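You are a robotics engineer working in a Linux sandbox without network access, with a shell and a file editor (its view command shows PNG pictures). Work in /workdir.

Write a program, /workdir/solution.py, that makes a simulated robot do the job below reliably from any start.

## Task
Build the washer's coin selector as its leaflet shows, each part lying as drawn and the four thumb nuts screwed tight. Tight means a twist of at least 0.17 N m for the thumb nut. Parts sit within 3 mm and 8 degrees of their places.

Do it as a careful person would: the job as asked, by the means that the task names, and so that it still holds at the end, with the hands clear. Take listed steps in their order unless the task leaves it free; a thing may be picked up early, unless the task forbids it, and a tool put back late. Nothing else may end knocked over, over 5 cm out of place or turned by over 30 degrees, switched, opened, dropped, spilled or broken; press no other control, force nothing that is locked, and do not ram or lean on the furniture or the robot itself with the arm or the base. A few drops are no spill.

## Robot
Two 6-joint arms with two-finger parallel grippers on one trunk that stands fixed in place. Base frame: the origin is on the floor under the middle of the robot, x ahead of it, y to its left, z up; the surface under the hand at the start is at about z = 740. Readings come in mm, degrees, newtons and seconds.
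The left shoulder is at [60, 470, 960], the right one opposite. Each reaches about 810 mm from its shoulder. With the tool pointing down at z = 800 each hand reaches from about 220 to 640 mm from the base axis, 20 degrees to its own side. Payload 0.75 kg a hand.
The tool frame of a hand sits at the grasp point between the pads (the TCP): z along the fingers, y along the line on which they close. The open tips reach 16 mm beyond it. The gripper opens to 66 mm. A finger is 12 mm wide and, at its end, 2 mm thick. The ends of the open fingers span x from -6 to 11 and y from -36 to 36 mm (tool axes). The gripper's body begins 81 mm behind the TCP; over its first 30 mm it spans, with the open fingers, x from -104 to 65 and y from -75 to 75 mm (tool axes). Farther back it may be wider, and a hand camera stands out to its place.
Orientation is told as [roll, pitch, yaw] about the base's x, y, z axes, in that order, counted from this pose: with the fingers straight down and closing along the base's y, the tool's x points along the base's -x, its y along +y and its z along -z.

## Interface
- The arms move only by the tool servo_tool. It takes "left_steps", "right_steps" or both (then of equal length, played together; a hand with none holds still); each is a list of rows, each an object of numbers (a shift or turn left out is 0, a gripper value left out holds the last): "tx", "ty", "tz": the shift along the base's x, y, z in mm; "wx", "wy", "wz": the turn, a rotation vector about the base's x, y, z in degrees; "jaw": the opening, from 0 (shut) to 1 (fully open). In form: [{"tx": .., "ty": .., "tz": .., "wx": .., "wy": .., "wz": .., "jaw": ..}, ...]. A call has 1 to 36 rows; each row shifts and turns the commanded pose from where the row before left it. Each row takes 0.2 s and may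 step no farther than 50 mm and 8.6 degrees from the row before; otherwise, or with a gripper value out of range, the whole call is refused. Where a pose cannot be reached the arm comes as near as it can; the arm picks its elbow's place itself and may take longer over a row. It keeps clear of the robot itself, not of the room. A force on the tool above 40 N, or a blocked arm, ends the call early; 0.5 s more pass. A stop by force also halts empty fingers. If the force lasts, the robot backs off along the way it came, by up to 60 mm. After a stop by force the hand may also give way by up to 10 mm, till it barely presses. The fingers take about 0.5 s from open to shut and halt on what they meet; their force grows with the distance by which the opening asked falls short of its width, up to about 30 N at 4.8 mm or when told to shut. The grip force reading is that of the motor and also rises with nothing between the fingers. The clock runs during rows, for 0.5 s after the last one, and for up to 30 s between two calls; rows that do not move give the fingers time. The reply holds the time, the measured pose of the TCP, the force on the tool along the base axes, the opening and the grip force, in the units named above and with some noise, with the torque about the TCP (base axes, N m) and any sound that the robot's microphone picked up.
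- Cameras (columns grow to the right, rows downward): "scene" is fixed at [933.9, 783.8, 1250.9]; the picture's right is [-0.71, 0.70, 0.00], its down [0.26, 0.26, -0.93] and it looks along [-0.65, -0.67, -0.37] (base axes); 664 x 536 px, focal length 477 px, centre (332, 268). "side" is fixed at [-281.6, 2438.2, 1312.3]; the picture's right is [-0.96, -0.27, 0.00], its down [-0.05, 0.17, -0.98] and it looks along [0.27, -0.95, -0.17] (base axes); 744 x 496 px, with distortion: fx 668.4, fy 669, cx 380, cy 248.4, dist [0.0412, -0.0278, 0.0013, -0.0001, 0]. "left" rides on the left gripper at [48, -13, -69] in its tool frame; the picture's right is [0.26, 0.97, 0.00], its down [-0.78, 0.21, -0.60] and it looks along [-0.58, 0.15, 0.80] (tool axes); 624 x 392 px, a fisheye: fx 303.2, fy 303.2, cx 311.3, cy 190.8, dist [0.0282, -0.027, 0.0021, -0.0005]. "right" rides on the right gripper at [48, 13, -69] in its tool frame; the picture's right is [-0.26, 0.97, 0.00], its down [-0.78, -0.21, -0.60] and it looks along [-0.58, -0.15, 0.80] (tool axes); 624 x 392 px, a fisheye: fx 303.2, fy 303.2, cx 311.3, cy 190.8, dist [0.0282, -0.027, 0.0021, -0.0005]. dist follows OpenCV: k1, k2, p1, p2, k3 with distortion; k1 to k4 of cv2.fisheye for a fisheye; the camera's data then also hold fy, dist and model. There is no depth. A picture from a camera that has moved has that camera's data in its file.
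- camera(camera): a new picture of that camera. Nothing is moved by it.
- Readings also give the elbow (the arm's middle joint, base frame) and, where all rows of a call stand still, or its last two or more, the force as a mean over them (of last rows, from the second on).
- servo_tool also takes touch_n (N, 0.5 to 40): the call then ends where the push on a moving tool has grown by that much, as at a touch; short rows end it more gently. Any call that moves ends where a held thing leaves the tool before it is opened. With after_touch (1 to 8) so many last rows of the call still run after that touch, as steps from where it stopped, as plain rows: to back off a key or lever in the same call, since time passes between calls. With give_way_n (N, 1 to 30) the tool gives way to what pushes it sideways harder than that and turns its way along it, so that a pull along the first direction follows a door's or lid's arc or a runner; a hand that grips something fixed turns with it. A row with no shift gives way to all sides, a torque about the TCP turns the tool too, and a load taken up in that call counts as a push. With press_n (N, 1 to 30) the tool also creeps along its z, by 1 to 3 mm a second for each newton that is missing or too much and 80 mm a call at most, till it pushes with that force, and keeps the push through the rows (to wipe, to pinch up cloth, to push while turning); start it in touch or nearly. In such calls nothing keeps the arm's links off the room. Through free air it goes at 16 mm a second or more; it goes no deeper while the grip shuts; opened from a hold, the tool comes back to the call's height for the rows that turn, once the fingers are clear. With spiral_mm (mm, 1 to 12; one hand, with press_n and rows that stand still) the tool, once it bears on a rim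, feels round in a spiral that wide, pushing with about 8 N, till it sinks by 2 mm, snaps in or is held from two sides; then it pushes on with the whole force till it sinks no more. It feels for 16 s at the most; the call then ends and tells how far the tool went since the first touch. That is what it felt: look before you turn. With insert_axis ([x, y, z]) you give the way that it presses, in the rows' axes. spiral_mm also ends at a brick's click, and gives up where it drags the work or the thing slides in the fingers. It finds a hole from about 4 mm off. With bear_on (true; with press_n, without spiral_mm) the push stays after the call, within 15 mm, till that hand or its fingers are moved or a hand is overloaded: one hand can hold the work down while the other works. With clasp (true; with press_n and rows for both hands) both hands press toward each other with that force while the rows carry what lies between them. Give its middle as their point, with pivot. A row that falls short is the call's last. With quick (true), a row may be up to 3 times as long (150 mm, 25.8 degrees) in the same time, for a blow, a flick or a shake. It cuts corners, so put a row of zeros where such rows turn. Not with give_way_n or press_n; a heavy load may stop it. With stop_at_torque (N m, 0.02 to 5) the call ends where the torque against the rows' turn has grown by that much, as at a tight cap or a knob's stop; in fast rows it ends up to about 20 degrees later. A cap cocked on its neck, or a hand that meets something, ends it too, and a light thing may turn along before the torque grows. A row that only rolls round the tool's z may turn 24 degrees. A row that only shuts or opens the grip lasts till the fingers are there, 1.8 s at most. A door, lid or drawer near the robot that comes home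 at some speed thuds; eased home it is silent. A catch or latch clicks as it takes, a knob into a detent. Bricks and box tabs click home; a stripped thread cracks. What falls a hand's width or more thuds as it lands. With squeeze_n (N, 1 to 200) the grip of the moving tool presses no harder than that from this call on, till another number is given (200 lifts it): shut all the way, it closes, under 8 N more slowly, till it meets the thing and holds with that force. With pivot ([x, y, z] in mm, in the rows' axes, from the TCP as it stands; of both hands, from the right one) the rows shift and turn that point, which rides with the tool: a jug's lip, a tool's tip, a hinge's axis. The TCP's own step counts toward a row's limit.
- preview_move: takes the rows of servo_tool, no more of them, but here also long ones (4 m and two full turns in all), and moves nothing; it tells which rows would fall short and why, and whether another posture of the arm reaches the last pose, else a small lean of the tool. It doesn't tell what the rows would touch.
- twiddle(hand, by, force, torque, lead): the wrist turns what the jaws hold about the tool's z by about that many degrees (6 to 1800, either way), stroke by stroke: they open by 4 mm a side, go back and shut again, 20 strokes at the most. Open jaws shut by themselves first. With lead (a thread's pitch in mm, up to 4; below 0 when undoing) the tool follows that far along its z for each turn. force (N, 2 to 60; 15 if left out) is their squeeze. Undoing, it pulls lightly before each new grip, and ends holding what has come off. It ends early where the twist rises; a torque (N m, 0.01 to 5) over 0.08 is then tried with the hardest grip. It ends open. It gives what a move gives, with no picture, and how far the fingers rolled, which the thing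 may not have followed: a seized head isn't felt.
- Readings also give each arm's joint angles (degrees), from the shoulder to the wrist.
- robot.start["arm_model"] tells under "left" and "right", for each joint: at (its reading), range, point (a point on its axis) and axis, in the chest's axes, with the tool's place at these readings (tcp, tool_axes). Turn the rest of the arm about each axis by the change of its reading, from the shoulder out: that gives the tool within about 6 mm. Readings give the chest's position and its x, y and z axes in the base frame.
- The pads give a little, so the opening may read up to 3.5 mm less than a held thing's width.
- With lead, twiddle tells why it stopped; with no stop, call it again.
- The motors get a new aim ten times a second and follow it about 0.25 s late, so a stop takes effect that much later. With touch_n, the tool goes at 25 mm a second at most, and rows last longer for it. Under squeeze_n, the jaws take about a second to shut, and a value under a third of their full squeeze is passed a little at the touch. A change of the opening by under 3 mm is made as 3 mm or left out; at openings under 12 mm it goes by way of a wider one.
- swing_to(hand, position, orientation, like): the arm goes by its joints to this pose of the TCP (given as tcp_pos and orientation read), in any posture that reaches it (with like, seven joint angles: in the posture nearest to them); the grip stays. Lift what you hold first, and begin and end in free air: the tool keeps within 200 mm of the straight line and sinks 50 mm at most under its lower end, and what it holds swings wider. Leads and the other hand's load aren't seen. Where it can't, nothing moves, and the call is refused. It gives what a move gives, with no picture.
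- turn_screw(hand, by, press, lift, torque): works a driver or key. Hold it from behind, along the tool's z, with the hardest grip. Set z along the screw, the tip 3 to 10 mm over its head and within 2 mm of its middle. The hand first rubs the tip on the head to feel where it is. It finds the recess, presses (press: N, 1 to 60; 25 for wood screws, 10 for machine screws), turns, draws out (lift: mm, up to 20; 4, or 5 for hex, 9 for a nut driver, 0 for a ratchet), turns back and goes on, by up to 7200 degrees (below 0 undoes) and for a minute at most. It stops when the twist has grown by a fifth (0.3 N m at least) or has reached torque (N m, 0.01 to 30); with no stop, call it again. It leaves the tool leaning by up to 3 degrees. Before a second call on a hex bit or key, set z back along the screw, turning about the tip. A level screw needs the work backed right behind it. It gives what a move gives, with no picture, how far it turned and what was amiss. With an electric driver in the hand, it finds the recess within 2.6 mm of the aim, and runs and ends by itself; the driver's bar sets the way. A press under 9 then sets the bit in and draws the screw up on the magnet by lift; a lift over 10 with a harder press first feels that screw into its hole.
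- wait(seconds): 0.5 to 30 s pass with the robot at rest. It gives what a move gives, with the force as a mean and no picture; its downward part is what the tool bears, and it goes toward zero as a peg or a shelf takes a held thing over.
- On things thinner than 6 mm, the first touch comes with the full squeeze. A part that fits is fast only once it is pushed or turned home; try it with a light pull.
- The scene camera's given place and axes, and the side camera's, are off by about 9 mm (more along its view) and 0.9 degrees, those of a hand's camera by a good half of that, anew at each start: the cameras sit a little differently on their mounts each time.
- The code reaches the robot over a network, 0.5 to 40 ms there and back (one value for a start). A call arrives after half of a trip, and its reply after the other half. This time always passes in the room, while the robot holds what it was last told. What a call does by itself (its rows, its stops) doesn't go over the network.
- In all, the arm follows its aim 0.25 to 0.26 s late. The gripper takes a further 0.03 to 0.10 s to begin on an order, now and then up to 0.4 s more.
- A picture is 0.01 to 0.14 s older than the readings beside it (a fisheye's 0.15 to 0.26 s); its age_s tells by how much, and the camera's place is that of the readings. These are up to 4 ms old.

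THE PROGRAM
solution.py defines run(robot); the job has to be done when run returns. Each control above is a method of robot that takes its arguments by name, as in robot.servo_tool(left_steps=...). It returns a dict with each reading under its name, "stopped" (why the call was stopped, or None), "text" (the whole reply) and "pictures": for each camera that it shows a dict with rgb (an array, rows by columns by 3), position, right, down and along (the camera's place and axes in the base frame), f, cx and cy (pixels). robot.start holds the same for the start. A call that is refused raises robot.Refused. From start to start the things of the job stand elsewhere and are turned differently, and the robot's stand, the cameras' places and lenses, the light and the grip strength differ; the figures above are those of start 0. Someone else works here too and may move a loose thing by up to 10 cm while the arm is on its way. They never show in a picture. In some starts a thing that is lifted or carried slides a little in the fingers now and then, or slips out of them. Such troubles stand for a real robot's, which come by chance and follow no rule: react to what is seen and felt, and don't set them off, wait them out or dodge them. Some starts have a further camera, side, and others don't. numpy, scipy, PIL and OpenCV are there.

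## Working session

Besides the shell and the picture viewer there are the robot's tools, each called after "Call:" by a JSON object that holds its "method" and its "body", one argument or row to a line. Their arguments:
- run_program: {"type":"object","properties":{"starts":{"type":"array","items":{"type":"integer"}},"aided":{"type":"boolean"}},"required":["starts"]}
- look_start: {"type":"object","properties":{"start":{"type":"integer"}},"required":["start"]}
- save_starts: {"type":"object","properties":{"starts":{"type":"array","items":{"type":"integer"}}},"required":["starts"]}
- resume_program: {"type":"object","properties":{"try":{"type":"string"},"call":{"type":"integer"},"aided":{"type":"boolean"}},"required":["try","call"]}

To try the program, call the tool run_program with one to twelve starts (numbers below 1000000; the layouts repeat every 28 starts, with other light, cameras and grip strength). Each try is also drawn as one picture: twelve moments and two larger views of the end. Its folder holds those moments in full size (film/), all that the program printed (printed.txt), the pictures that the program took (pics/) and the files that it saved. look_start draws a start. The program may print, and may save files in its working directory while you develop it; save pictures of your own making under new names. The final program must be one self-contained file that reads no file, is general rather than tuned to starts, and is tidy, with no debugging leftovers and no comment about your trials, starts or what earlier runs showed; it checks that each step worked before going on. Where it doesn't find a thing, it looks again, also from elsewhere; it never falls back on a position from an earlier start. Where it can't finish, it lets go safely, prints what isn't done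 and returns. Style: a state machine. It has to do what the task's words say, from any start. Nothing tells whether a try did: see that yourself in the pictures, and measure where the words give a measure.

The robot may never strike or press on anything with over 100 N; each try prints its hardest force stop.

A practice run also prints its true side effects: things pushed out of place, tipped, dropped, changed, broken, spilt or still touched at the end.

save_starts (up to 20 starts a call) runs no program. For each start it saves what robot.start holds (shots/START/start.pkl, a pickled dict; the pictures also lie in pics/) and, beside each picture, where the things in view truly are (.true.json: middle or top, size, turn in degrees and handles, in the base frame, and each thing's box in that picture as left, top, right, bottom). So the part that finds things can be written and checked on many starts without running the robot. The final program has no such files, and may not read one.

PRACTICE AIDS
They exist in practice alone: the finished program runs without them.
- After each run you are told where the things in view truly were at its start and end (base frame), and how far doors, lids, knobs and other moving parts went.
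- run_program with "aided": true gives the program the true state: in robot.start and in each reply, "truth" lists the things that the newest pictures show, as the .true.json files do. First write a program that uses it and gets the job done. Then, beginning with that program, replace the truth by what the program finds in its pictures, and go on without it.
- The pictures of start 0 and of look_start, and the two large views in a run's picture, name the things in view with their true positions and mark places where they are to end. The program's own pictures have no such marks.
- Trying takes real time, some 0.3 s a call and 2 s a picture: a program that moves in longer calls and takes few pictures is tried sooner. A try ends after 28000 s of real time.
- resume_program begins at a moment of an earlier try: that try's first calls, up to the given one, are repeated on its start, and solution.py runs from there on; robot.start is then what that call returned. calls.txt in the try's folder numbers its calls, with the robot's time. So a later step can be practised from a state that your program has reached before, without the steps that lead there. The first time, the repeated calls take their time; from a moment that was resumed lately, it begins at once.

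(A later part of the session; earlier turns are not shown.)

```bash
cd /workdir && cat src/g_plans.py
```

```text
# ------------------------------------------------------------------------------------------------ choosing a hold

PAD = np.array([3.3, 0.0, 13.0])
HOVER = 40.0
NO_WAY = 1e3


def lean_of(tools):
    return np.degrees(np.arccos(np.clip(-tools[..., 2, 2], -1, 1)))


def strain(arm, tools, rises=(0.0, 55.0)):
    """For a stack of tool poses: a cost that grows as the arm nears its limits there or straight above."""
    cost = 0.0
    for rise in rises:
        raised = tools.copy()
        raised[..., 2, 3] += rise
        _, dip, bend, roll, pitch, twist = np.moveaxis(arm.joints_for(raised), -1, 0)
        cost = cost + np.clip((30 - bend) / 6, 0, 2) ** 2
        for margin, comfortable in ((-9.2 - dip, 7), (dip + 135, 10), (bend - 18, 18), (150 - bend, 10), (pitch - 15, 14),
                                    (120 - pitch, 8), (110 - np.abs(roll), 40), (168 - np.abs(twist), 15)):
            cost = cost + np.where(margin < 0, NO_WAY, 1.5 * np.clip(1 - margin / comfortable, 0, 1) ** 2)
    return cost


def viewpoint(arm, target, distance, turn=0.0, least_lean=-15):
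    """The most upright pose that the arm takes with ease in which the target lies `distance` beyond its TCP."""
    facing = spin(EZ * heading(target - arm.shoulder))
    turns = [facing @ spin(-EY * lean) @ spin(EZ * turn) @ TOOL_DOWN for lean in range(least_lean, 66, 5)]
    tools = np.array([pose(R, target - R @ [-12, 0, distance]) for R in turns])
    return tools[np.argmin(strain(arm, tools, [0.0]) + 0.1 * np.arange(len(tools)))]


def way_up(tool):
    """The steepest way along which open fingers leave a part without sweeping sideways."""
    return unit(EZ - tool[:3, 1] * tool[2, 1])


def room(world, tool, opening, cloud):
    """How near the fingers come to the cloud, the floor or the walls, or half of how near the gripper's body comes."""
    hand = fingers(round(opening))
    local = carry(inverse(tool), cloud)
    corners, body = carry(tool, hand.corners), carry(tool, GRIPPER_SKIN)
    gaps = [(corners[:, 2] - world.floor(corners, 3)).min() + 1, (body[:, 2] - world.floor(body, 6)).min() / 2,
            world.wall_gap(corners), world.wall_gap(body) / 2]
    if len(local):
        gaps += [hand.distance(local).min(), GRIPPER_BODY.distance(local).min() / 2]
    return float(min(gaps))


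def crowding(gap):
    return NO_WAY if gap < 0.5 else 6 * max(0.0, 1 - gap / 4) ** 2


class Hold:
    """A grip with the tool's pose in the part's frame."""

    def __init__(self, grip, tool, cost=0.0):
        self.grip, self.tool, self.cost = grip, tool, cost

    def fits(self, kind):
        """Whether both pads bear on the grip, without the fingers meeting the rest of the part first."""
        local = carry(inverse(self.tool), body_cloud(kind))
        x, y, z = local.T
        on_pad = (z < 14.5) & (np.abs(x - PAD[0]) < 9 - z / 4)
        return (all((on_pad & (side * y > self.grip.width / 2 - 1.2)).any() for side in (1, -1))
                and fingers(round(self.grip.width + 2)).distance(local).min() > 0.4)


def holds_of(kind, T):
    """The ways to hold a part that lies at T: each level grip, from both sides, with several leans and depths."""
    holds, up = [], T[2, :3]
    for grip in kind.grips:
        if abs(grip.across @ up) > 0.6:
            continue
        down = unit(grip.across * (grip.across @ up) - up)
        for across in (grip.across, -grip.across):
            for lean in range(-50, 51, 5):
                z = spin(across * lean) @ down
                R, middle = np.c_[np.cross(across, z), across, z], grip.middle + 3 * (z - down * (z @ down))
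                for lift, cost in ((0.0, 0.0), (2.0, 0.4), (4.0, 1.5)):
                    holds.append(Hold(grip, pose(R, middle - lift * down - R @ PAD), cost + grip.cost))
    return holds


def spins_of(kind, T):
    """T, and for a round part the poses that look the same."""
    return [T @ pose(spin(EZ * turn)) for turn in range(0, 360, 15)] if kind.is_round else [T]


def squared(kind, T):
    """T, with a round part that lies on its side turned until its x axis is level."""
    if kind.is_round and abs(T[2, 2]) < 0.75:
        x = unit(np.cross(T[:3, 2], EZ))
        return pose(np.c_[x, np.cross(T[:3, 2], x), T[:3, 2]], T[:3, 3])
    return T


def swung(poses, vectors, pivots):
    """A stack of poses, each turned by its rotation vector about its pivot."""
    R = Rotation.from_rotvec(vectors.reshape(-1, 3), degrees=True).as_matrix().reshape(vectors.shape + (3,))
    result = poses.copy()
    result[..., :3, :3] = R @ poses[..., :3, :3]
    result[..., :3, 3] = np.einsum("...ij,...j->...i", R, poses[..., :3, 3] - pivots) + pivots
    return result


class Stance:
    """One end of a move: the tool's pose, and the opening with which the fingers come or go."""

    def __init__(self, tool, opening, cost):
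        self.tool, self.opening, self.cost = tool, opening, cost


class Site:
    """One end of a move: for each hold, the tool poses that serve there and what they cost."""

    def __init__(self, world, arm, cloud, holds, tools, costs, gaps):
        self.world, self.cloud, self.holds, self.gaps = world, cloud, holds, gaps
        self.tools = tools.reshape(len(holds), -1, 4, 4)
        self.costs = np.broadcast_to(costs, tools.shape[:-2]).reshape(len(holds), -1).astype(float)
        self.costs[self.tools[..., 2, 2] > -0.5] = NO_WAY
        useful = self.costs < NO_WAY
        self.costs[useful] += strain(arm, self.tools[useful]) + (lean_of(self.tools[useful]) / 22) ** 2
        self.least = self.costs.min(1)

    def best(self, index, ceiling):
        """The cheapest stance for a hold once the room round the gripper is counted, if it costs under ceiling."""
        found = None
        for variant in np.argsort(self.costs[index])[:12]:
            cost, tool = self.costs[index, variant], self.tools[index, variant]
            for extra, gap in enumerate(self.gaps):
                if cost + 0.7 * extra >= ceiling:
                    break
                opening = min(self.holds[index].grip.width + gap, FULL_OPENING)
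                near = self.cloud[np.abs(self.cloud[:, :2] - tool[:2, 3]).max(1) < (190 if lean_of(tool) > 25 else 70)]
                total = cost + 0.7 * extra + crowding(room(self.world, tool, opening, near))
                if total < ceiling:
                    found, ceiling = Stance(tool, opening, total), total
        return found


def tools_for(holds, poses):
    return np.array(poses)[None] @ np.array([hold.tool for hold in holds])[:, None]


def pick_site(world, arm, thing, holds, T):
    """The tool may come askew, tipped or turned about the upright, since the pads square the part as they shut."""
    is_upright = abs(T[2, 2]) >= 0.75
    tools = tools_for(holds, spins_of(thing.kind, T) if is_upright else [T])
    skews = [0] if thing.kind.is_round and is_upright else range(-40, 41, 8)
    errors = [(tip, skew) for tip in ([0] if len(skews) == 1 else range(-12, 13, 4)) for skew in skews]
    pads, axes = tools[..., :3, 3] + tools[..., :3, :3] @ PAD, unit(np.cross(tools[..., :3, 1], EZ))
    tools = np.stack([swung(swung(tools, axes * tip, pads), 0 * axes + EZ * skew, pads) for tip, skew in errors], 2)
    costs = np.abs(errors) @ [0.4, 1.2 if thing.kind is PARTING_WEDGE else 0.35]
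    return Site(world, arm, world.cloud(), holds, tools, costs, (18, 13, 9, 28))


def seat_site(world, arm, thing, holds, seat):
    kind = thing.kind
    poses = [T for twin in kind.twins for T in spins_of(kind, world.plate @ seat @ twin)]
    return Site(world, arm, world.cloud(without=thing), holds, tools_for(holds, poses), 0.0, (8, 5))


def floor_site(world, arm, thing, holds, poses, costs):
    """The part may be let go aslant, if that leaves the tool more upright and the part falls into its rest."""
    kind, poses = thing.kind, np.array(poses)
    tools = tools_for(holds, poses)
    axes = unit(np.cross(tools[..., :3, 2], -EZ))
    all_tools, all_costs = [], []
    for slant in [0] if kind is COVER else [0, 12, 24, 31, 38]:
        ups = [np.einsum("pji,hpj->hpi", poses[:, :3, :3], EZ * np.cos(a) - np.cross(axes, EZ) * np.sin(a))
               for a in np.radians([slant, slant + 7, slant + 9])]
        heights = [mass_height(kind, up) for up in ups]
        slanted = swung(tools, axes * slant, carry_each(poses, mass_centre(kind)))
        slanted[..., 2, 3] += heights[0] - mass_height(kind, poses[:, 2, :3])
        all_tools.append(slanted)
        all_costs.append(costs + 0.7 * (slant / 12) ** 2 + NO_WAY * (slant > 0) * ((heights[2] < heights[1]) | (lean_of(tools) < slant)))
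    return Site(world, arm, world.cloud(without=thing), holds, np.stack(all_tools, 2), np.stack(all_costs, 2), (8, 5))


def carry_each(poses, point):
    return poses[..., :3, :3] @ point + poses[..., :3, 3]


class Move:
    def __init__(self, arm, hold, pick, place, to_seat):
        self.arm, self.hold, self.pick, self.place, self.to_seat = arm, hold, pick, place, to_seat
        self.cost = hold.cost + pick.cost + place.cost


def cheapest_move(world, arms, thing, place_site, to_seat, ceiling):
    """The cheapest way to take the thing from where it lies to place_site(arm, holds), or None."""
    T = squared(thing.kind, thing.T)
    holds, best = holds_of(thing.kind, T), None
    for hold in holds:
        hold.cost += sum(2 + 3 * (angle(failed.tool[:3, 2], hold.tool[:3, 2]) < 12)
                         for failed in thing.failed_holds if failed.grip is hold.grip)
    for arm in arms if holds else []:
        source = pick_site(world, arm, thing, holds, T)
        if source.least.min() >= ceiling:
            continue
        target = place_site(arm, holds)
        least = source.least + target.least + [hold.cost for hold in holds]
        for index in np.argsort(least)[:150]:
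            hold = holds[index]
            if least[index] >= ceiling:
                break
            pick = hold.fits(thing.kind) and source.best(index, ceiling - hold.cost - target.least[index])
            place = pick and target.best(index, ceiling - hold.cost - pick.cost)
            if place:
                best = Move(arm, hold, pick, place, to_seat)
                ceiling = best.cost
    return best


def free_spots(world, arms, thing):
    """Clear places on the mat for setting a part down: two that both arms reach, and two that suit each arm."""
    kind = thing.kind
    points = level_grid(world.mat, np.arange(-420, 421, 10), np.arange(-145, 141, 10)).reshape(-1, 3)
    cloud = world.cloud(without=thing)[:, :2]
    if kind is COVER:
        clear = cKDTree(cloud / [67, 97]).query(points[:, :2] / [67, 97], p=np.inf)[0] * 67 - 60
    else:
        clear = np.minimum(cKDTree(cloud).query(points[:, :2])[0], world.mat_depth(points) + 8) - kind.shape.reach
    cramped = np.where(clear < 12, NO_WAY, 6 * np.clip(1 - clear / 60, 0, 1) ** 2)
    reaches = np.array([np.linalg.norm((points - arm.shoulder)[:, :2], axis=1) for arm in arms])
    spots = []
    for cost in [np.clip(reaches.max(0) - 560, 0, None) / 25, *(np.abs(reaches - 380) / 60)]:
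        cost = cost + cramped
        for _ in range(2):
            if cost.min() < NO_WAY:
                spots.append(points[cost.argmin()])
                cost = cost + NO_WAY * (np.linalg.norm(points - spots[-1], axis=1) < 70)
    return spots


def onward_costs(world, arms, thing, poses, seat):
    """For upright poses of the part on the mat: what it costs to take it from each to its seat."""
    holds, costs = holds_of(thing.kind, poses[0]), np.full(len(poses), 25.0)
    for arm in arms:
        target = seat_site(world, arm, thing, holds, seat)
        least = target.least + [hold.cost for hold in holds]
        for index in np.argsort(least)[:40]:
            place = least[index] < 25 and holds[index].fits(thing.kind) and target.best(index, 25)
            if place:
                tools = tools_for([holds[index]], [T for upright in poses for T in spins_of(thing.kind, upright)])[0]
                picks = (strain(arm, tools) + (lean_of(tools) / 22) ** 2).reshape(len(poses), -1).min(1)
                costs = np.minimum(costs, picks + place.cost + holds[index].cost)
    return costs


def resting_places(world, arms, thing, seat):
    """Poses in which the part may be set down on its way to the seat, and what the rest of the way costs from each."""
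    kind, spots = thing.kind, free_spots(world, arms, thing)
    turns = (0, 180) if kind is COVER else range(0, 360, 30)

    def laid(up):
        return [pose(R, [*spot[:2], resting_height(kind, R, MAT)])
                for spot in spots for R in (spin(EZ * (turn + heading(world.mat[:, 0]))) @ aligning(up, EZ) for turn in turns)]

    if not spots:
        return [], []
    upright = laid(EZ)
    onward = onward_costs(world, arms, thing, upright, seat)
    flips = [twin for twin in kind.twins if twin[2, 2] < 0][:1]
    poses = upright + [T @ flip for flip in flips for T in upright]
    costs = list(onward) * (1 + len(flips))
    if max((twin[:3, :3] @ thing.T[2, :3])[2] for twin in kind.twins) < 0.75:
        lies = squared(kind, thing.T)[2, :3]
        ups = [lies] if kind.is_round and abs(lies[2]) < 0.75 else \
            [EY, -EY] if kind.is_round else [twin[:3, :3] @ up for up in rests_of(kind)[1:] for twin in kind.twins]
        for up in ups:
            if abs(up[2]) < 0.5 and mass_height(kind, up) < 13:
                poses += laid(up)
                costs += [onward.min() + 14] * len(upright)
    return poses, np.array(costs)


def plan_relay(world, arms, thing, relay_cost=0.0, ceiling=120.0, seat=None):
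    """The move that takes the thing to a place on the mat from which it gets to a seat most easily, or None."""
    poses, costs = resting_places(world, arms, thing, world.open_seats(thing.kind)[0] if seat is None else seat)
    return cheapest_move(world, arms, thing, lambda arm, holds: floor_site(world, arm, thing, holds, poses, costs + relay_cost),
                         False, ceiling) if poses else None


def plan_move(world, arms, thing, seat, relay_cost=5.0):
    """The next move of the thing: to its seat, or onto the mat where it then lies better. None if there is no way."""
    direct = None
    if abs(thing.T[2, 2]) > 0.993 and (thing.T[2, 2] > 0 or any(twin[2, 2] < 0 for twin in thing.kind.twins)):
        direct = cheapest_move(world, arms, thing, lambda arm, holds: seat_site(world, arm, thing, holds, seat), True, 40)
    if direct and direct.cost < relay_cost + 2:
        return direct
    return plan_relay(world, arms, thing, relay_cost, direct.cost if direct else 120.0, seat) or direct


def gets_hemmed_in(world, arms, thing):
    """Whether a part beside the plate will be much harder to pick up when its turn has come than it is now."""
    def cost(world):
        T = squared(thing.kind, thing.T)
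        move = cheapest_move(world, arms, thing, lambda arm, holds: pick_site(world, arm, thing, holds, T), False, 120.0)
        return move.cost if move else NO_WAY

    return world.plate_depth(thing.T[:3, 3]) > -130 and cost(world.when_due(thing)) > cost(world) + 8


class Stroke:
    """A way to turn a nut: the arm, its tool's first pose in the plate's frame, and how far it turns from there."""

    OPENING = 42.0

    def __init__(self, arm, tool, span):
        self.arm, self.tool, self.span = arm, tool, span


def plan_stroke(world, arms, nut):
    """The longest stroke round a nut on its stud, or None. Far from the shoulder, the tool leans all along it."""
    middle, cloud = carry(world.pose_of(nut), NUT.grips[0].middle), world.cloud(without=nut)
    strokes = []
    for arm in arms:
        for lean in (0, 12, 18, 24, 30, 35):
            turns = [spin(EZ * (heading(middle - arm.shoulder) + turn)) @ spin(-EY * lean) @ TOOL_DOWN for turn in range(144, -145, -8)]
            tools = np.array([pose(R, middle - R @ PAD) for R in turns])
            easy = strain(arm, tools, (0.0, 35.0)) < 4.5
            easy[easy] = [room(world, tool, Stroke.OPENING, cloud) > 2.5 for tool in tools[easy]]
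            runs = [np.r_[easy[first:], False].argmin() for first in range(len(tools))]
            if max(runs) > 3:
                strokes.append(Stroke(arm, inverse(world.plate) @ tools[np.argmax(runs)], 8 * (max(runs) - 1)))
    return max(strokes, key=lambda stroke: stroke.span - lean_of(stroke.tool), default=None)


def pairings(world, arms, kind):
    """Pairs of a loose part and an open seat, beginning with those that share out the parts best."""
    things, seats = world.loose(kind), world.open_seats(kind)

    def stretch(arm, T):
        return max(0.0, np.linalg.norm((T[:3, 3] - arm.shoulder)[:2]) - 500) ** 2

    costs = np.array([[min(stretch(arm, thing.T) + stretch(arm, world.plate @ seat) for arm in arms) for seat in seats]
                      for thing in things]).reshape(len(things), len(seats))
    best = list(zip(*linear_sum_assignment(costs)))
    return [(things[i], seats[j]) for i, j in sorted(np.ndindex(costs.shape), key=lambda pair: (pair not in best, costs[pair]))]
```

```bash
cd /workdir && cat src/i_job.py
```

```text
# ------------------------------------------------------------------------------------------------ the job

NEAR_VIEWS = [(290, 20), (430, 20), (430, 180), (290, 180), (290, 340), (430, 340), (430, 500), (290, 500)]
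FAR_VIEWS = [20, 180, 340, 500]
# Views of the plate for calibration: the tool's turn, its least lean, its distance, and the aim's offset.
PLATE_VIEWS = [(0, 0, 130, 0, 0), (80, 0, 110, 0, 0), (-80, 0, 110, 0, 0), (0, 30, 100, 0, 0), (0, -10, 80, -20, 60)]
# Tries at getting a part in: by how much it is shifted from where it seems to belong, or None for feeling round.
PECKS = [0, 0, None, 1, -1, None, 2, -2]
GENTLE_SQUEEZE = 7.0
PITCH, TIGHT_TWIST, AMPLE_TWIST = 1.0, 0.175, 0.25


class PlateLost(Exception):
    """The plate is not where it was."""


class Screwing:
    """The work on one nut. It was last seen `offset` from its stud's known place, and `running` holds the twists that
    were read while it turned freely."""

    def __init__(self, stroke):
        self.stroke, self.offset, self.running = stroke, np.zeros(3), []
        self.early_stops = self.firm_passes = 0


class Job:
    """The state machine. Each state is a method that returns the next state, or None at the end."""

    def __init__(self, robot):
        self.arms = [Arm(robot, side) for side in ("left", "right")]
        self.world = World(Calibration(self.arms))
        self.leads, self.last_place, self.doubts, self.is_inspected = [], None, [], False
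        self.arm = self.thing = self.seat = self.move = self.stance = self.goal = self.target = self.screwing = None
        self.counts = Counter()

    def run(self, state):
        while state:
            note("==", state.__name__, getattr(getattr(self.thing, "kind", None), "name", ""), getattr(self.arm, "side", ""))  #D
            checkpoint(self, state)  #D
            try:
                state = state()
            except Slipped:
                state = self.slipped
            except Hindered as error:
                note("hindered", error)  #D
                state = self.hindered
            except PlateLost:
                state = self.find_plate

    def too_often(self, what, limit):
        self.counts[what] += 1
        return self.counts[what] > limit

    # ---- moving and looking

    def park(self, arm):
        self.steer(arm, pose(TOOL_DOWN, (300, 430 * arm.sign, 940)))

    def steer(self, arm, T, opening=None):
        """Travels to T, by way of stops nearer to the shoulder if the straight route would graze a wall."""
        def drawn_in(T, mm):
            return shifted(T, mm * unit((arm.shoulder - T[:3, 3]) * [1, 1, 0]))

        def gap(stops):
            points = np.r_[GRIPPER_CORNERS, arm.load.corners] if arm.load else GRIPPER_CORNERS
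            return min(self.world.wall_gap(carry(arm.pose_at(joints), points)) for joints in arm.route(stops))

        ways = [[T]] + [[drawn_in(arm.tool, mm), drawn_in(T, mm), T] for mm in (50, 100)]
        arm.travel(*(ways[0] if self.world.mat is None else max(ways, key=lambda stops: min(round(gap(stops)), 15))), opening=opening)

    def go(self, arm, T, opening=None):
        for other in self.arms:
            if other is not arm and other.tool[1, 3] * other.sign < 380:
                self.park(other)
        self.arm = arm
        self.steer(arm, T, opening)

    def look(self):
        return self.arm.look(self.world.blockers())

    def come_down(self, T):
        return self.arm.come_down(T, self.world.blockers())

    def view(self, arm, target, distance, turn=0.0, least_lean=-15):
        self.go(arm, viewpoint(arm, np.asarray(target, float), distance, turn, least_lean), None if arm.load else FULL_OPENING)
        return self.look()

    def nearest_arm(self, place):
        return min(self.arms, key=lambda arm: np.linalg.norm(arm.shoulder - place))

    def sight_plate(self, picture):
        """Finds the plate in a near picture and learns from it. Returns its pose as this posture of the arm has it."""
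        world = self.world
        prior = stiffness([0.3, 0.3, 0.6], [1.5, 1.5, 0.7])
        fit = fit_pose(PLATE, [picture], picture.best_shift(PLATE, world.plate, 6)[1], prior, expected=world.plate)
        if fit.score < 0.45:
            moved = search_plate(picture, world.plate, 6, 10)
            fit = moved if moved.score > fit.score + 0.04 else fit
        step = step_between(world.plate, fit.T)
        note("  sight", fit.score, fit.count, step)  #D
        keep("plate", picture, [("plate", fit.T)])  #D
        if fit.score < 0.38:
            raise PlateLost
        if np.linalg.norm(step[3:5]) > 3 or abs(step[2]) > 1.5:
            world.calibration.loosen()
        world.calibration.add(picture, fit)
        return picture.arm.pose_at(picture.joints) @ inverse(picture.tool) @ fit.T

    def on_plate(self, picture):
        """The picture, told in the frame of the plate that it shows."""
        back = inverse(self.sight_plate(picture))
        picture.locate()
        return picture.placed(back @ picture.camera, [(shape, back @ T, margin) for shape, T, margin in picture.blockers])

    def side_view(self, seat, pictures):
        """One more picture of a seat, from a direction as unlike those of the others as the arm allows."""
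        arm, target = self.arm, (self.world.plate @ seat)[:3, 3]
        known = [self.world.plate[:3, :3] @ (picture.eye - seat[:3, 3]) for picture in pictures]
        tools = [viewpoint(arm, target, 80, turn, lean) for turn in (-70, 0, 70) for lean in (0, 20)]
        self.go(arm, max(tools, key=lambda tool: min(angle((tool @ arm.mount)[:3, 3] - target, way) for way in known)))
        return self.on_plate(self.look())

    def sight_load(self, picture):
        """Finds how the part lies in the fingers, also if it has slid. Returns whether it was seen."""
        load, tool = picture.arm.load, picture.tool
        kind = load.thing.kind

        def fitted(T, looseness):
            prior = stiffness([1.0, 2.0 * looseness, 1.0], [1.2 * looseness, 0.15, looseness], tool[:3, :3])
            return fit_pose(kind.shape, [picture], tool @ T, prior, (5, 3, 2))

        fit = fitted(load.anchor, 1.0)
        if fit.score < 0.5:
            starts = [shifted(turned(load.anchor, [0, tip, skew], PAD), [x, 0, z]) for tip in range(-30, 31, 10)
                      for skew in ([0] if kind.is_round else [0, -8, 8]) for x in range(-6, 7, 3) for z in range(-4, 9, 4)]
            starts.sort(key=lambda T: -picture.best_shift(kind.shape, tool @ T, 4)[0])
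            slid = max((fitted(T, 2.0) for T in starts[:8]), key=lambda fit: fit.score)
            note("! slid?", fit.score, slid.score, step_between(load.anchor, inverse(tool) @ slid.T))  #D
            if slid.score > max(fit.score + 0.12, 0.55):
                fit, load.anchor = slid, inverse(tool) @ slid.T
        note("  load", fit.score, fit.weakest, step_between(load.anchor, inverse(tool) @ fit.T), (inverse(tool) @ fit.T)[:3, 3])  #D
        keep("load", picture, [(kind, fit.T)])  #D
        if fit.score > 0.4:
            load.T = inverse(tool) @ fit.T
        picture.blockers.append((kind.shape, tool @ load.T, 1.0))
        return fit.score > 0.4

    def aim(self, picture):
        """From a picture of the load and the plate: the tool's pose at which the load would be in its seat."""
        self.sight_load(picture)
        return self.sight_plate(picture) @ self.goal @ inverse(self.arm.load.T)

    def let_go(self, opening):
        """Opens the fingers and draws them back."""
        arm = self.arm
        arm.load = None
        arm.set_opening(opening)
        arm.follow(arm.line(shifted(arm.tool, HOVER * way_up(arm.tool)), 6.0), FULL_OPENING, at_end=True)

    # ---- states: taking stock

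    def survey(self):
        """Looks over the bench, calibrates both arms on the plate, and finds the parts."""
        world, pictures = self.world, []
        if self.too_often("survey", 3):
            return self.finish
        shift = 25 * (self.counts["survey"] - 1)
        for arm in self.arms:
            taken = [self.view(arm, (x + shift, (y + shift) * arm.sign, MAT), 170) for x, y in NEAR_VIEWS]
            if not find_mount(arm, taken):
                return self.survey
            pictures += taken
        guess = max((guess_plate(picture.locate()) for picture in pictures if abs(picture.eye[1]) < 330), key=lambda found: found[0])[1]
        far = []
        for arm in sorted(self.arms, key=lambda arm: -arm.sign * guess[1, 3]):
            for turn, lean, distance, x, y in PLATE_VIEWS:
                picture = self.view(arm, guess[:3, 3] + [x, y * arm.sign, 0], distance, turn, lean)
                is_first = not world.calibration.counts[arm.side]
                fit = search_plate(picture, guess_plate(picture)[1] if is_first else guess, 8 if is_first else 4, 12)
                note("  plate", fit.score, fit.count, step_between(guess, fit.T))  #D
                if fit.score > 0.45:
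                    world.calibration.add(picture, fit)
                    guess = world.plate
            if world.calibration.counts[arm.side] < 3:
                return self.survey
            far += [self.view(arm, (guess[0, 3] + 110, y * arm.sign, MAT), 170, 0, 10) for y in FAR_VIEWS]
        pictures = [picture.locate() for picture in pictures + far]
        world.mat = find_mat(pictures)
        if world.mat is None:
            return self.survey
        world.leaflet = find_leaflet(world.mat, [picture for picture in pictures[-len(far):] if abs(picture.eye[1]) < 300])
        for picture in pictures:
            picture.blockers += world.blockers()
        self.leads = take_stock(world, pictures)
        return self.choose

    def search(self):
        """Looks for a missing part: round where it was last, closely at doubtful finds, then all over the bench."""
        world = self.world
        self.leads = [lead for lead in self.leads if world.missing(lead.kind) and not world.explains(lead.T[:3, 3])]
        if self.last_place is not None:
            place, self.last_place = self.last_place, None
            pictures = [self.view(self.nearest_arm(place), place, 150, turn) for turn in (0, 60, -60)]
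            self.leads += take_stock(world, pictures, with_plate=world.plate_depth(place) > -20)
        elif self.leads:
            place = max(self.leads, key=lambda lead: lead.score).T[:3, 3]
            take_stock(world, [self.view(self.nearest_arm(place), place, 85, turn) for turn in (-30, 30)], near=place)
            self.leads = [lead for lead in self.leads if np.linalg.norm(lead.T[:3, 3] - place) > 25]
        elif not any(map(world.missing, KINDS)):
            return self.choose
        elif self.too_often("sweep", 4):
            return self.finish
        else:
            turn = 35 * (-1) ** self.counts["sweep"]
            spots = level_grid(world.mat, np.arange(-480, 481, 160), (-130, 10, 150)).reshape(-1, 3)
            pictures = [self.view(self.nearest_arm(spot), spot, 170, turn) for spot in spots]
            self.leads = take_stock(world, pictures, with_plate=self.counts["sweep"] > 1)
        return self.choose

    def find_plate(self):
        """Finds the plate again after it has moved."""
        world = self.world
        if self.too_often("plate lost", 8):
            return self.finish
        for turn in (0, 50, -50):
            picture = self.view(self.arm, world.plate[:3, 3], 140, turn).locate()
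            rough = max((search_plate(picture, guess, 8, 12) for guess in (world.plate, guess_plate(picture)[1])),
                        key=lambda fit: fit.score)
            fit = fit_pose(PLATE, [picture.locate(world.fitted_blockers(rough.T))], rough.T, stiffness(3, 10))
            note("  plate", fit.score, fit.count, step_between(world.plate, fit.T))  #D
            if fit.score > 0.42:
                world.calibration.loosen()
                world.calibration.add(picture, fit)
                return self.carry if self.arm.load else self.choose
        return self.find_plate

    # ---- states: moving a part

    def choose(self):
        """Takes up the leaflet's next open step, and plans a part's next move."""
        world = self.world
        if self.doubts:
            self.thing = self.doubts[-1]
            place = world.pose_of(self.thing)[:3, 3]
            arm = self.nearest_arm(place)
            self.go(arm, viewpoint(arm, place, 70))
            return self.check
        for self.thing in world.slack_nuts():
            return self.start_nut
        if self.last_place is not None or any(world.missing(lead.kind) for lead in self.leads):
            return self.search
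        kinds = next((step for step in LEAFLET_STEPS if any(map(world.open_seats, step))), [])
        if kinds in ([], [COVER]) and not self.is_inspected:
            return self.inspect
        for thing in [thing for thing in world.things if thing.seat is None and thing.kind not in kinds]:
            if not self.too_often(("vetted", thing), 3):
                if gets_hemmed_in(world, self.arms, thing) and self.plan_aside(thing):
                    return self.approach
                self.counts["vetted", thing] += 3
        for kind in kinds:
            if world.missing(kind):
                return self.search
            for self.thing, self.seat in pairings(world, self.arms, kind):
                self.move = plan_move(world, self.arms, self.thing, self.seat, 5.0 * (1 + self.counts["relay", id(self.seat)]))
                if self.move:
                    note("  plan", kind.name, self.move.arm.side, "cost", self.move.cost, "seat" if self.move.to_seat else "relay", "leans", lean_of(self.move.pick.tool), lean_of(self.move.place.tool), "width", self.move.hold.grip.width, self.thing.T[:3, 3])  #D
                    return self.finish if self.too_often(("approach", id(self.seat)), 30) else self.approach
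        return self.make_way if kinds else self.finish

    def plan_aside(self, thing):
        """Plans to lay a part elsewhere before its turn. Returns whether there is a way."""
        self.thing, self.seat = thing, self.world.open_seats(thing.kind)[0]
        self.move = plan_relay(self.world, self.arms, thing)
        note("! aside", thing.kind.name, thing.T[:3, 3], self.move and self.move.cost)  #D
        return self.move is not None

    def make_way(self):
        """There is no way to take the part: looks at it anew, and if that does not help, takes a neighbour away."""
        world, thing = self.world, self.thing
        note("! no plan", thing.kind.name, thing.T[:3, 3], angle(thing.T[:3, 2], EZ))  #D
        if self.too_often(("no way", thing.kind), 5):
            return self.finish
        if self.counts["no way", thing.kind] % 2 == 0:
            neighbours = [other for other in world.things if other is not thing and other.seat is None]
            for other in sorted(neighbours, key=lambda other: np.linalg.norm(other.T[:3, 3] - thing.T[:3, 3])):
                if overlap(world, thing, other, 40) and self.plan_aside(other):
< truncated lines 289-301 >
...)  #D
        if seen.score < 0.4:
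            return self.lose()
        change = self.correct(seen.T)
        is_as_planned = np.linalg.norm(change[:3]) < 10 and np.linalg.norm(change[3:]) < 16
        return self.grasp if is_as_planned and strain(self.arm, pick.tool) < NO_WAY else self.choose

    def correct(self, T):
        """Takes T as the part's pose, and lets the planned pick follow. Returns the change."""
        kind, old = self.thing.kind, self.thing.T
        new = nearest_twin(kind, levelled(kind, T), old)
        self.thing.T, self.move.pick.tool = new, new @ inverse(old) @ self.move.pick.tool
        return step_between(old, new)

    def lose(self):
        self.world.things.remove(self.thing)
        self.last_place = np.r_[self.thing.T[:2, 3], MAT]
        return self.choose

    def grasp(self):
        """Lines the fingers up over the part, goes down round it, shuts them, lifts it and checks that it is held."""
        arm, thing, pick, grip = self.arm, self.thing, self.move.pick, self.move.hold.grip
        kind, up = thing.kind, way_up(pick.tool)
        tips = carry(pick.tool, fingers(round(pick.opening)).corners)[:, 2].min()
        above = (carry(thing.T, kind.shape.corners)[:, 2].max() + 3 - tips) / up[2]
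        arm.follow(arm.line(shifted(pick.tool, (above + 8) * up), 8.0), pick.opening)
        for height in (above, 0, 0, 0):
            picture = self.come_down(shifted(pick.tool, height * up))
            start = picture.best_shift(kind.shape, thing.T, 8)[1]
            fit = fit_pose(kind.shape, [picture], start, stiffness([1.5, 1.5, 4], [2, 2, 1.2]), (4, 3, 2), thing.T)
            note("  near", fit.score, fit.weakest, step_between(thing.T, fit.T))  #D
            keep("near", picture, [(kind, fit.T)])  #D
            if fit.score < 0.3:
                return self.give_up_hold
            self.correct(fit.T)
            if not height and arm.miss(pick.tool) < 2.0:
                break
        if arm.miss(pick.tool) > 4.0 or arm.tool[2, 3] > pick.tool[2, 3] + 5:
            return self.give_up_hold
        before = arm.tool
        arm.shut(GENTLE_SQUEEZE)
        note("  gentle", arm.opening, arm.reply[arm.side + "_finger_force"], step_between(before, arm.tool))  #D
        if arm.opening > grip.width - 4:
            arm.shut()
        note("  grip", arm.opening, "of", grip.width, arm.reply[arm.side + "_finger_force"], step_between(before, arm.tool))  #D
        if not -4 < arm.opening - grip.width < 2.5:
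            return self.give_up_hold
        arm.load = Load(thing, grip, pinched(kind, grip, inverse(before) @ thing.T))
        self.counts["peck"] = self.counts["balked"] = self.counts["lay"] = 0
        arm.rise(30)
        self.sight_load(self.look())
        arm.load.anchor = arm.load.T
        return self.carry

    def give_up_hold(self):
        note("! give up hold")  #D
        self.thing.failed_holds.append(self.move.hold)
        self.arm.trim = None
        self.let_go(self.move.pick.opening)
        return self.choose

    def carry(self):
        """Plans where the part goes, as it now lies in the fingers."""
        world, arm, thing = self.world, self.arm, self.thing
        held = arm.load.T
        self.stance = self.move.to_seat and seat_site(world, arm, thing, [Hold(arm.load.grip, inverse(held))], self.seat).best(0, 60)
        if not self.stance:
            return self.set_down
        self.goal = inverse(world.plate) @ self.stance.tool @ held
        self.go(arm, shifted(self.stance.tool, (thing.kind.catch + 14) * EZ))
        self.target = self.aim(self.look())
        return self.carry if self.has_pivoted(held) and not self.too_often("peck", len(PECKS)) else self.insert

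    def set_down(self):
        """Lays the part on the mat; failing that, back where it was; failing that, below the fingers."""
        world, arm, thing = self.world, self.arm, self.thing
        hold, part = Hold(arm.load.grip, inverse(arm.load.T)), arm.tool @ arm.load.T
        self.counts["relay", id(self.seat)] += 1
        self.stance = None
        if not self.too_often("lay", 1):
            poses, costs = resting_places(world, self.arms, thing, self.seat)
            self.stance = poses and floor_site(world, arm, thing, [hold], poses, costs).best(0, NO_WAY)
        below = pose(part[:3, :3], [*part[:2, 3], resting_height(thing.kind, part[:3, :3], float(world.floor(part[:3, 3])))])
        self.stance = self.stance or Stance((thing.T if self.counts["lay"] < 3 else below) @ hold.tool, hold.grip.width + 8, 0.0)
        T = self.stance.tool
        self.go(arm, shifted(T, 12 * EZ))
        self.come_down(shifted(T, 3 * EZ))
        arm.lower(shifted(T, -EZ), 1.5)
        part = arm.tool @ arm.load.T
        thing.T = settled(thing.kind, part, float(world.floor(part[:3, 3])))
        self.let_go(self.stance.opening)
        return self.choose

    def insert(self):
        """Lines the part up just over its pins, studs or pocket, and tries whether it goes in."""
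        arm, kind = self.arm, self.thing.kind
        if self.too_often("peck", len(PECKS)):
            self.thing.failed_holds.append(self.move.hold)
            return self.set_down
        shift, held = PECKS[self.counts["peck"] - 1], arm.load.T
        offset = (shift or 0) * unit(np.cross(arm.tool[:3, 1], EZ)) + kind.catch * EZ
        for tolerance in (0.5, 0.5, 0.6, 0.7, 0.9):
            self.target = self.aim(self.come_down(shifted(self.target, offset + 2.5 * EZ)))
            if self.has_pivoted(held):
                return self.carry
            if arm.miss(shifted(self.target, offset + 2.5 * EZ)) < tolerance:
                break
        entered = shifted(self.target, offset - 4.5 * EZ)
        feels = shift is None and kind.catch <= PIN_TOP
        for attempt in (lambda: arm.dip(entered), arm.feel_for_hole if feels else lambda: arm.lower(entered, 2.5)):
            attempt()
            way_home = (self.aim(self.look()) @ arm.load.T - arm.tool @ arm.load.T)[:3, 3]
            note("  peck" if self.counts["peck"] == 1 else "! peck", shift, -way_home, "catch", kind.catch)  #D
            if self.has_pivoted(held):
                return self.carry
            if -way_home[2] < kind.catch - 2.2 and np.linalg.norm(way_home[:2]) < 3.2:
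                self.target = pose(entered[:3, :3], arm.tool[:3, 3] + way_home)
                return self.put_home
        arm.rise(8)
        return self.insert

    def has_pivoted(self, held):
        return np.linalg.norm(step_between(held, self.arm.load.T)[:3]) > 6

    def put_home(self):
        """Slides the part down into its seat and lets go."""
        self.arm.lower(shifted(self.target, self.thing.kind.short_of_seat * EZ), 3.0)
        note("  home", step_between(self.target, self.arm.tool))  #D
        self.thing.seat, self.is_inspected = self.seat, False
        self.doubts.append(self.thing)
        self.let_go(self.stance.opening)
        return self.check

    def check(self):
        """Looks from several sides whether a part sits in its seat. If not, it counts as loose again."""
        world, thing = self.world, self.thing
        pictures = [self.on_plate(self.look())]
        for _ in range(3):
            pictures.append(self.side_view(thing.seat, pictures))
            found = find_at_seat(world, thing, pictures)
            note("  CHECK", thing.kind.name, len(pictures), found.score, step_between(thing.seat, found.T))  #D
            [keep("check", picture, [(thing.kind, found.T)]) for picture in pictures[-2 + (len(pictures) > 2):]]  #D
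            if is_home(thing, found):
                break
        self.doubts.remove(thing)
        thing.is_tight &= is_home(thing, found)
        if is_home(thing, found):
            height = found.T[2, 3] - thing.seat[2, 3]
            thing.height = height if abs(height - thing.height) > 3.5 else thing.height
            return self.choose
        note("! not home")  #D
        thing.seat, thing.T, thing.height = None, world.plate @ found.T, thing.kind.short_of_seat
        return self.choose if found.score > 0.42 else self.lose()

    def inspect(self):
        """Before the cover goes on, and at the end: looks whether what was fitted still sits."""
        world, pictures = self.world, []
        for arm in self.arms:
            target = world.plate[:3, 3] + 45 * arm.sign * EY
            pictures += [self.on_plate(self.view(arm, target, 105, turn, lean)) for turn, lean in ((-50, 0), (50, 15))]
        for thing in world.uncovered():
            if thing.seat is not None:
                found = find_at_seat(world, thing, pictures)
                note("  INSPECT", thing.kind.name, found.score, step_between(thing.seat, found.T))  #D
                self.doubts += [] if is_home(thing, found) else [thing]
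        self.is_inspected = True
        return self.choose

    # ---- states: screwing a nut down

    def start_nut(self):
        """Plans the strokes that turn the nut."""
        self.screwing = Screwing(plan_stroke(self.world, self.arms, self.thing))
        if not self.screwing.stroke or self.too_often(("start nut", id(self.thing.seat)), 6):
            return self.finish
        note("! stroke", self.screwing.stroke.arm.side, self.screwing.stroke.span, lean_of(self.screwing.stroke.tool))  #D
        return self.turn_nut

    def grip_nut(self):
        """Shuts the fingers on the nut's rim. Returns the nut's middle, or None if it is not there."""
        world, nut, screwing, arm = self.world, self.thing, self.screwing, self.screwing.stroke.arm
        rise = np.clip(nut.height, 0, NUT.short_of_seat) * EZ
        middle, T = shifted(world.pose_of(nut), rise), shifted(world.plate @ screwing.stroke.tool, rise + 0.5 * EZ)
        self.go(arm, shifted(T, screwing.offset + 14 * EZ), Stroke.OPENING)
        for _ in range(4):
            picture = arm.come_down(shifted(T, screwing.offset), world.blockers(without=nut))
            expected = shifted(middle, screwing.offset)
            start = along_ray(picture, picture.best_shift(NUT.shape, expected, 6)[1], middle[2, 3])
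            fit = fit_pose(NUT.shape, [picture], start, stiffness(0.5, [2, 2, 0.4]), (4, 3, 2), expected)
            note("  nut", fit.score, fit.T[:3, 3] - middle[:3, 3], "height", nut.height)  #D
            keep("nut", picture, [(NUT, fit.T)])  #D
            screwing.offset = (fit.T - middle)[:3, 3] * [1, 1, 0]
            if fit.score < 0.25 or np.linalg.norm(screwing.offset) > 5:
                return None
            if arm.miss(shifted(T, screwing.offset)) < 1.3:
                break
        arm.shut()
        note("  nutgrip", arm.opening, arm.reply[arm.side + "_finger_force"], step_between(shifted(T, screwing.offset), arm.tool))  #D
        return middle[:3, 3] + screwing.offset if 21 < arm.opening < 27 else None

    def release_nut(self):
        if self.arm.opening < 20:
            self.arm.relax()
            self.arm.rise(20)
        self.arm.set_opening(Stroke.OPENING)

    def doubt_nut(self):
        note("! doubt nut", self.thing.height)  #D
        self.doubts.append(self.thing)
        self.release_nut()
        return self.choose

    def turn_nut(self):
        """Turns the nut down by one stroke. It is seated when it gets stiff near the end of its thread."""
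        nut, screwing, middle = self.thing, self.screwing, self.grip_nut()
        arm = self.arm
        if middle is None or screwing.early_stops > 3:
            return self.doubt_nut
        nut.height -= PITCH * max(8, arm.screw(arm.tool, middle, np.arange(8, screwing.stroke.span + 1, 8), 0.12)) / 360
        is_stiff = bool(arm.reply["stopped"])
        note("  turned", nut.height, "twist", arm.twist, "open", arm.opening, arm.reply[arm.side + "_force"])  #D
        screwing.running += [] if is_stiff or nut.height < 0.5 else [arm.twist]
        screwing.early_stops += is_stiff
        self.release_nut()
        return self.nip_up if nut.height < (2.5 if is_stiff else -0.4) else self.turn_nut

    def nip_up(self):
        """Turns the nut on in small steps and reads the twist, until that is ample or the fingers have slipped."""
        nut, screwing, middle = self.thing, self.screwing, self.grip_nut()
        arm = self.arm
        if middle is None:
            return self.doubt_nut
        start, friction, twists = arm.tool, np.median(screwing.running + [0.07]), []
        for turn in np.arange(2.5, 46, 2.5):
            arm.screw(start, middle, [turn], 1.0)
            twists.append(arm.twist - friction)
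            if sum(twist > AMPLE_TWIST for twist in twists) > 1 or arm.opening < 20:
                break
        note("! nip", nut.height, "friction", friction, "max", max(twists))  #D
        note("  twists", np.array(twists), arm.opening)  #D
        self.release_nut()
        screwing.firm_passes += sum(twist > TIGHT_TWIST for twist in twists) > 1
        if screwing.firm_passes > 1:
            nut.is_tight, nut.height, self.is_inspected = True, 0.0, False
            arm.rise(30)
            return self.choose
        if self.too_often(("nip up", id(nut.seat)), 12):
            return self.finish
        if max(twists) > 0.1:
            return self.nip_up
        nut.height = max(nut.height, 0.5)
        return self.turn_nut

    # ---- states: troubles and the end

    def slipped(self):
        """The part has fallen: it is looked for below the fingers."""
        arm = self.arm
        note("! slipped")  #D
        self.thing.T, arm.load = arm.tool @ arm.load.T, None
        arm.rise(30)
        return self.lose()

    def hindered(self):
        """Backs away from what stopped the arm, and goes on in another way if that was not the first time."""
        arm = self.arm
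        if self.too_often("hindered", 25):
            return self.finish
        arm.relax()
        if not arm.load and arm.opening < Stroke.OPENING - 2:
            arm.set_opening(arm.opening + 6)
        arm.rise(25)
        if self.counts["hindered"] > 18 or self.counts["finish"]:
            return self.finish
        if self.move:
            self.thing.failed_holds.append(self.move.hold)
        if arm.load:
            return self.set_down if self.too_often("balked", 1) else self.carry
        return self.survey if self.world.mat is None else self.choose

    def finish(self):
        """Lays down what is held, takes the hands away and tells what is not done."""
        world = self.world
        if not self.too_often("finish", 5):
            if self.arm and self.arm.load:
                self.set_down()
            for arm in sorted(self.arms, key=lambda arm: arm is not self.arm):
                self.park(arm)
        undone = [f"{kind.name} not fitted" for kind in KINDS for _ in world.open_seats(kind)]
        undone += ["nut not tight" for _ in world.slack_nuts()]
        print("Not done: " + ", ".join(undone) if undone else "The coin selector is built.")


def run(robot):
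    job = Job(robot)
    job.run(job.survey)
```

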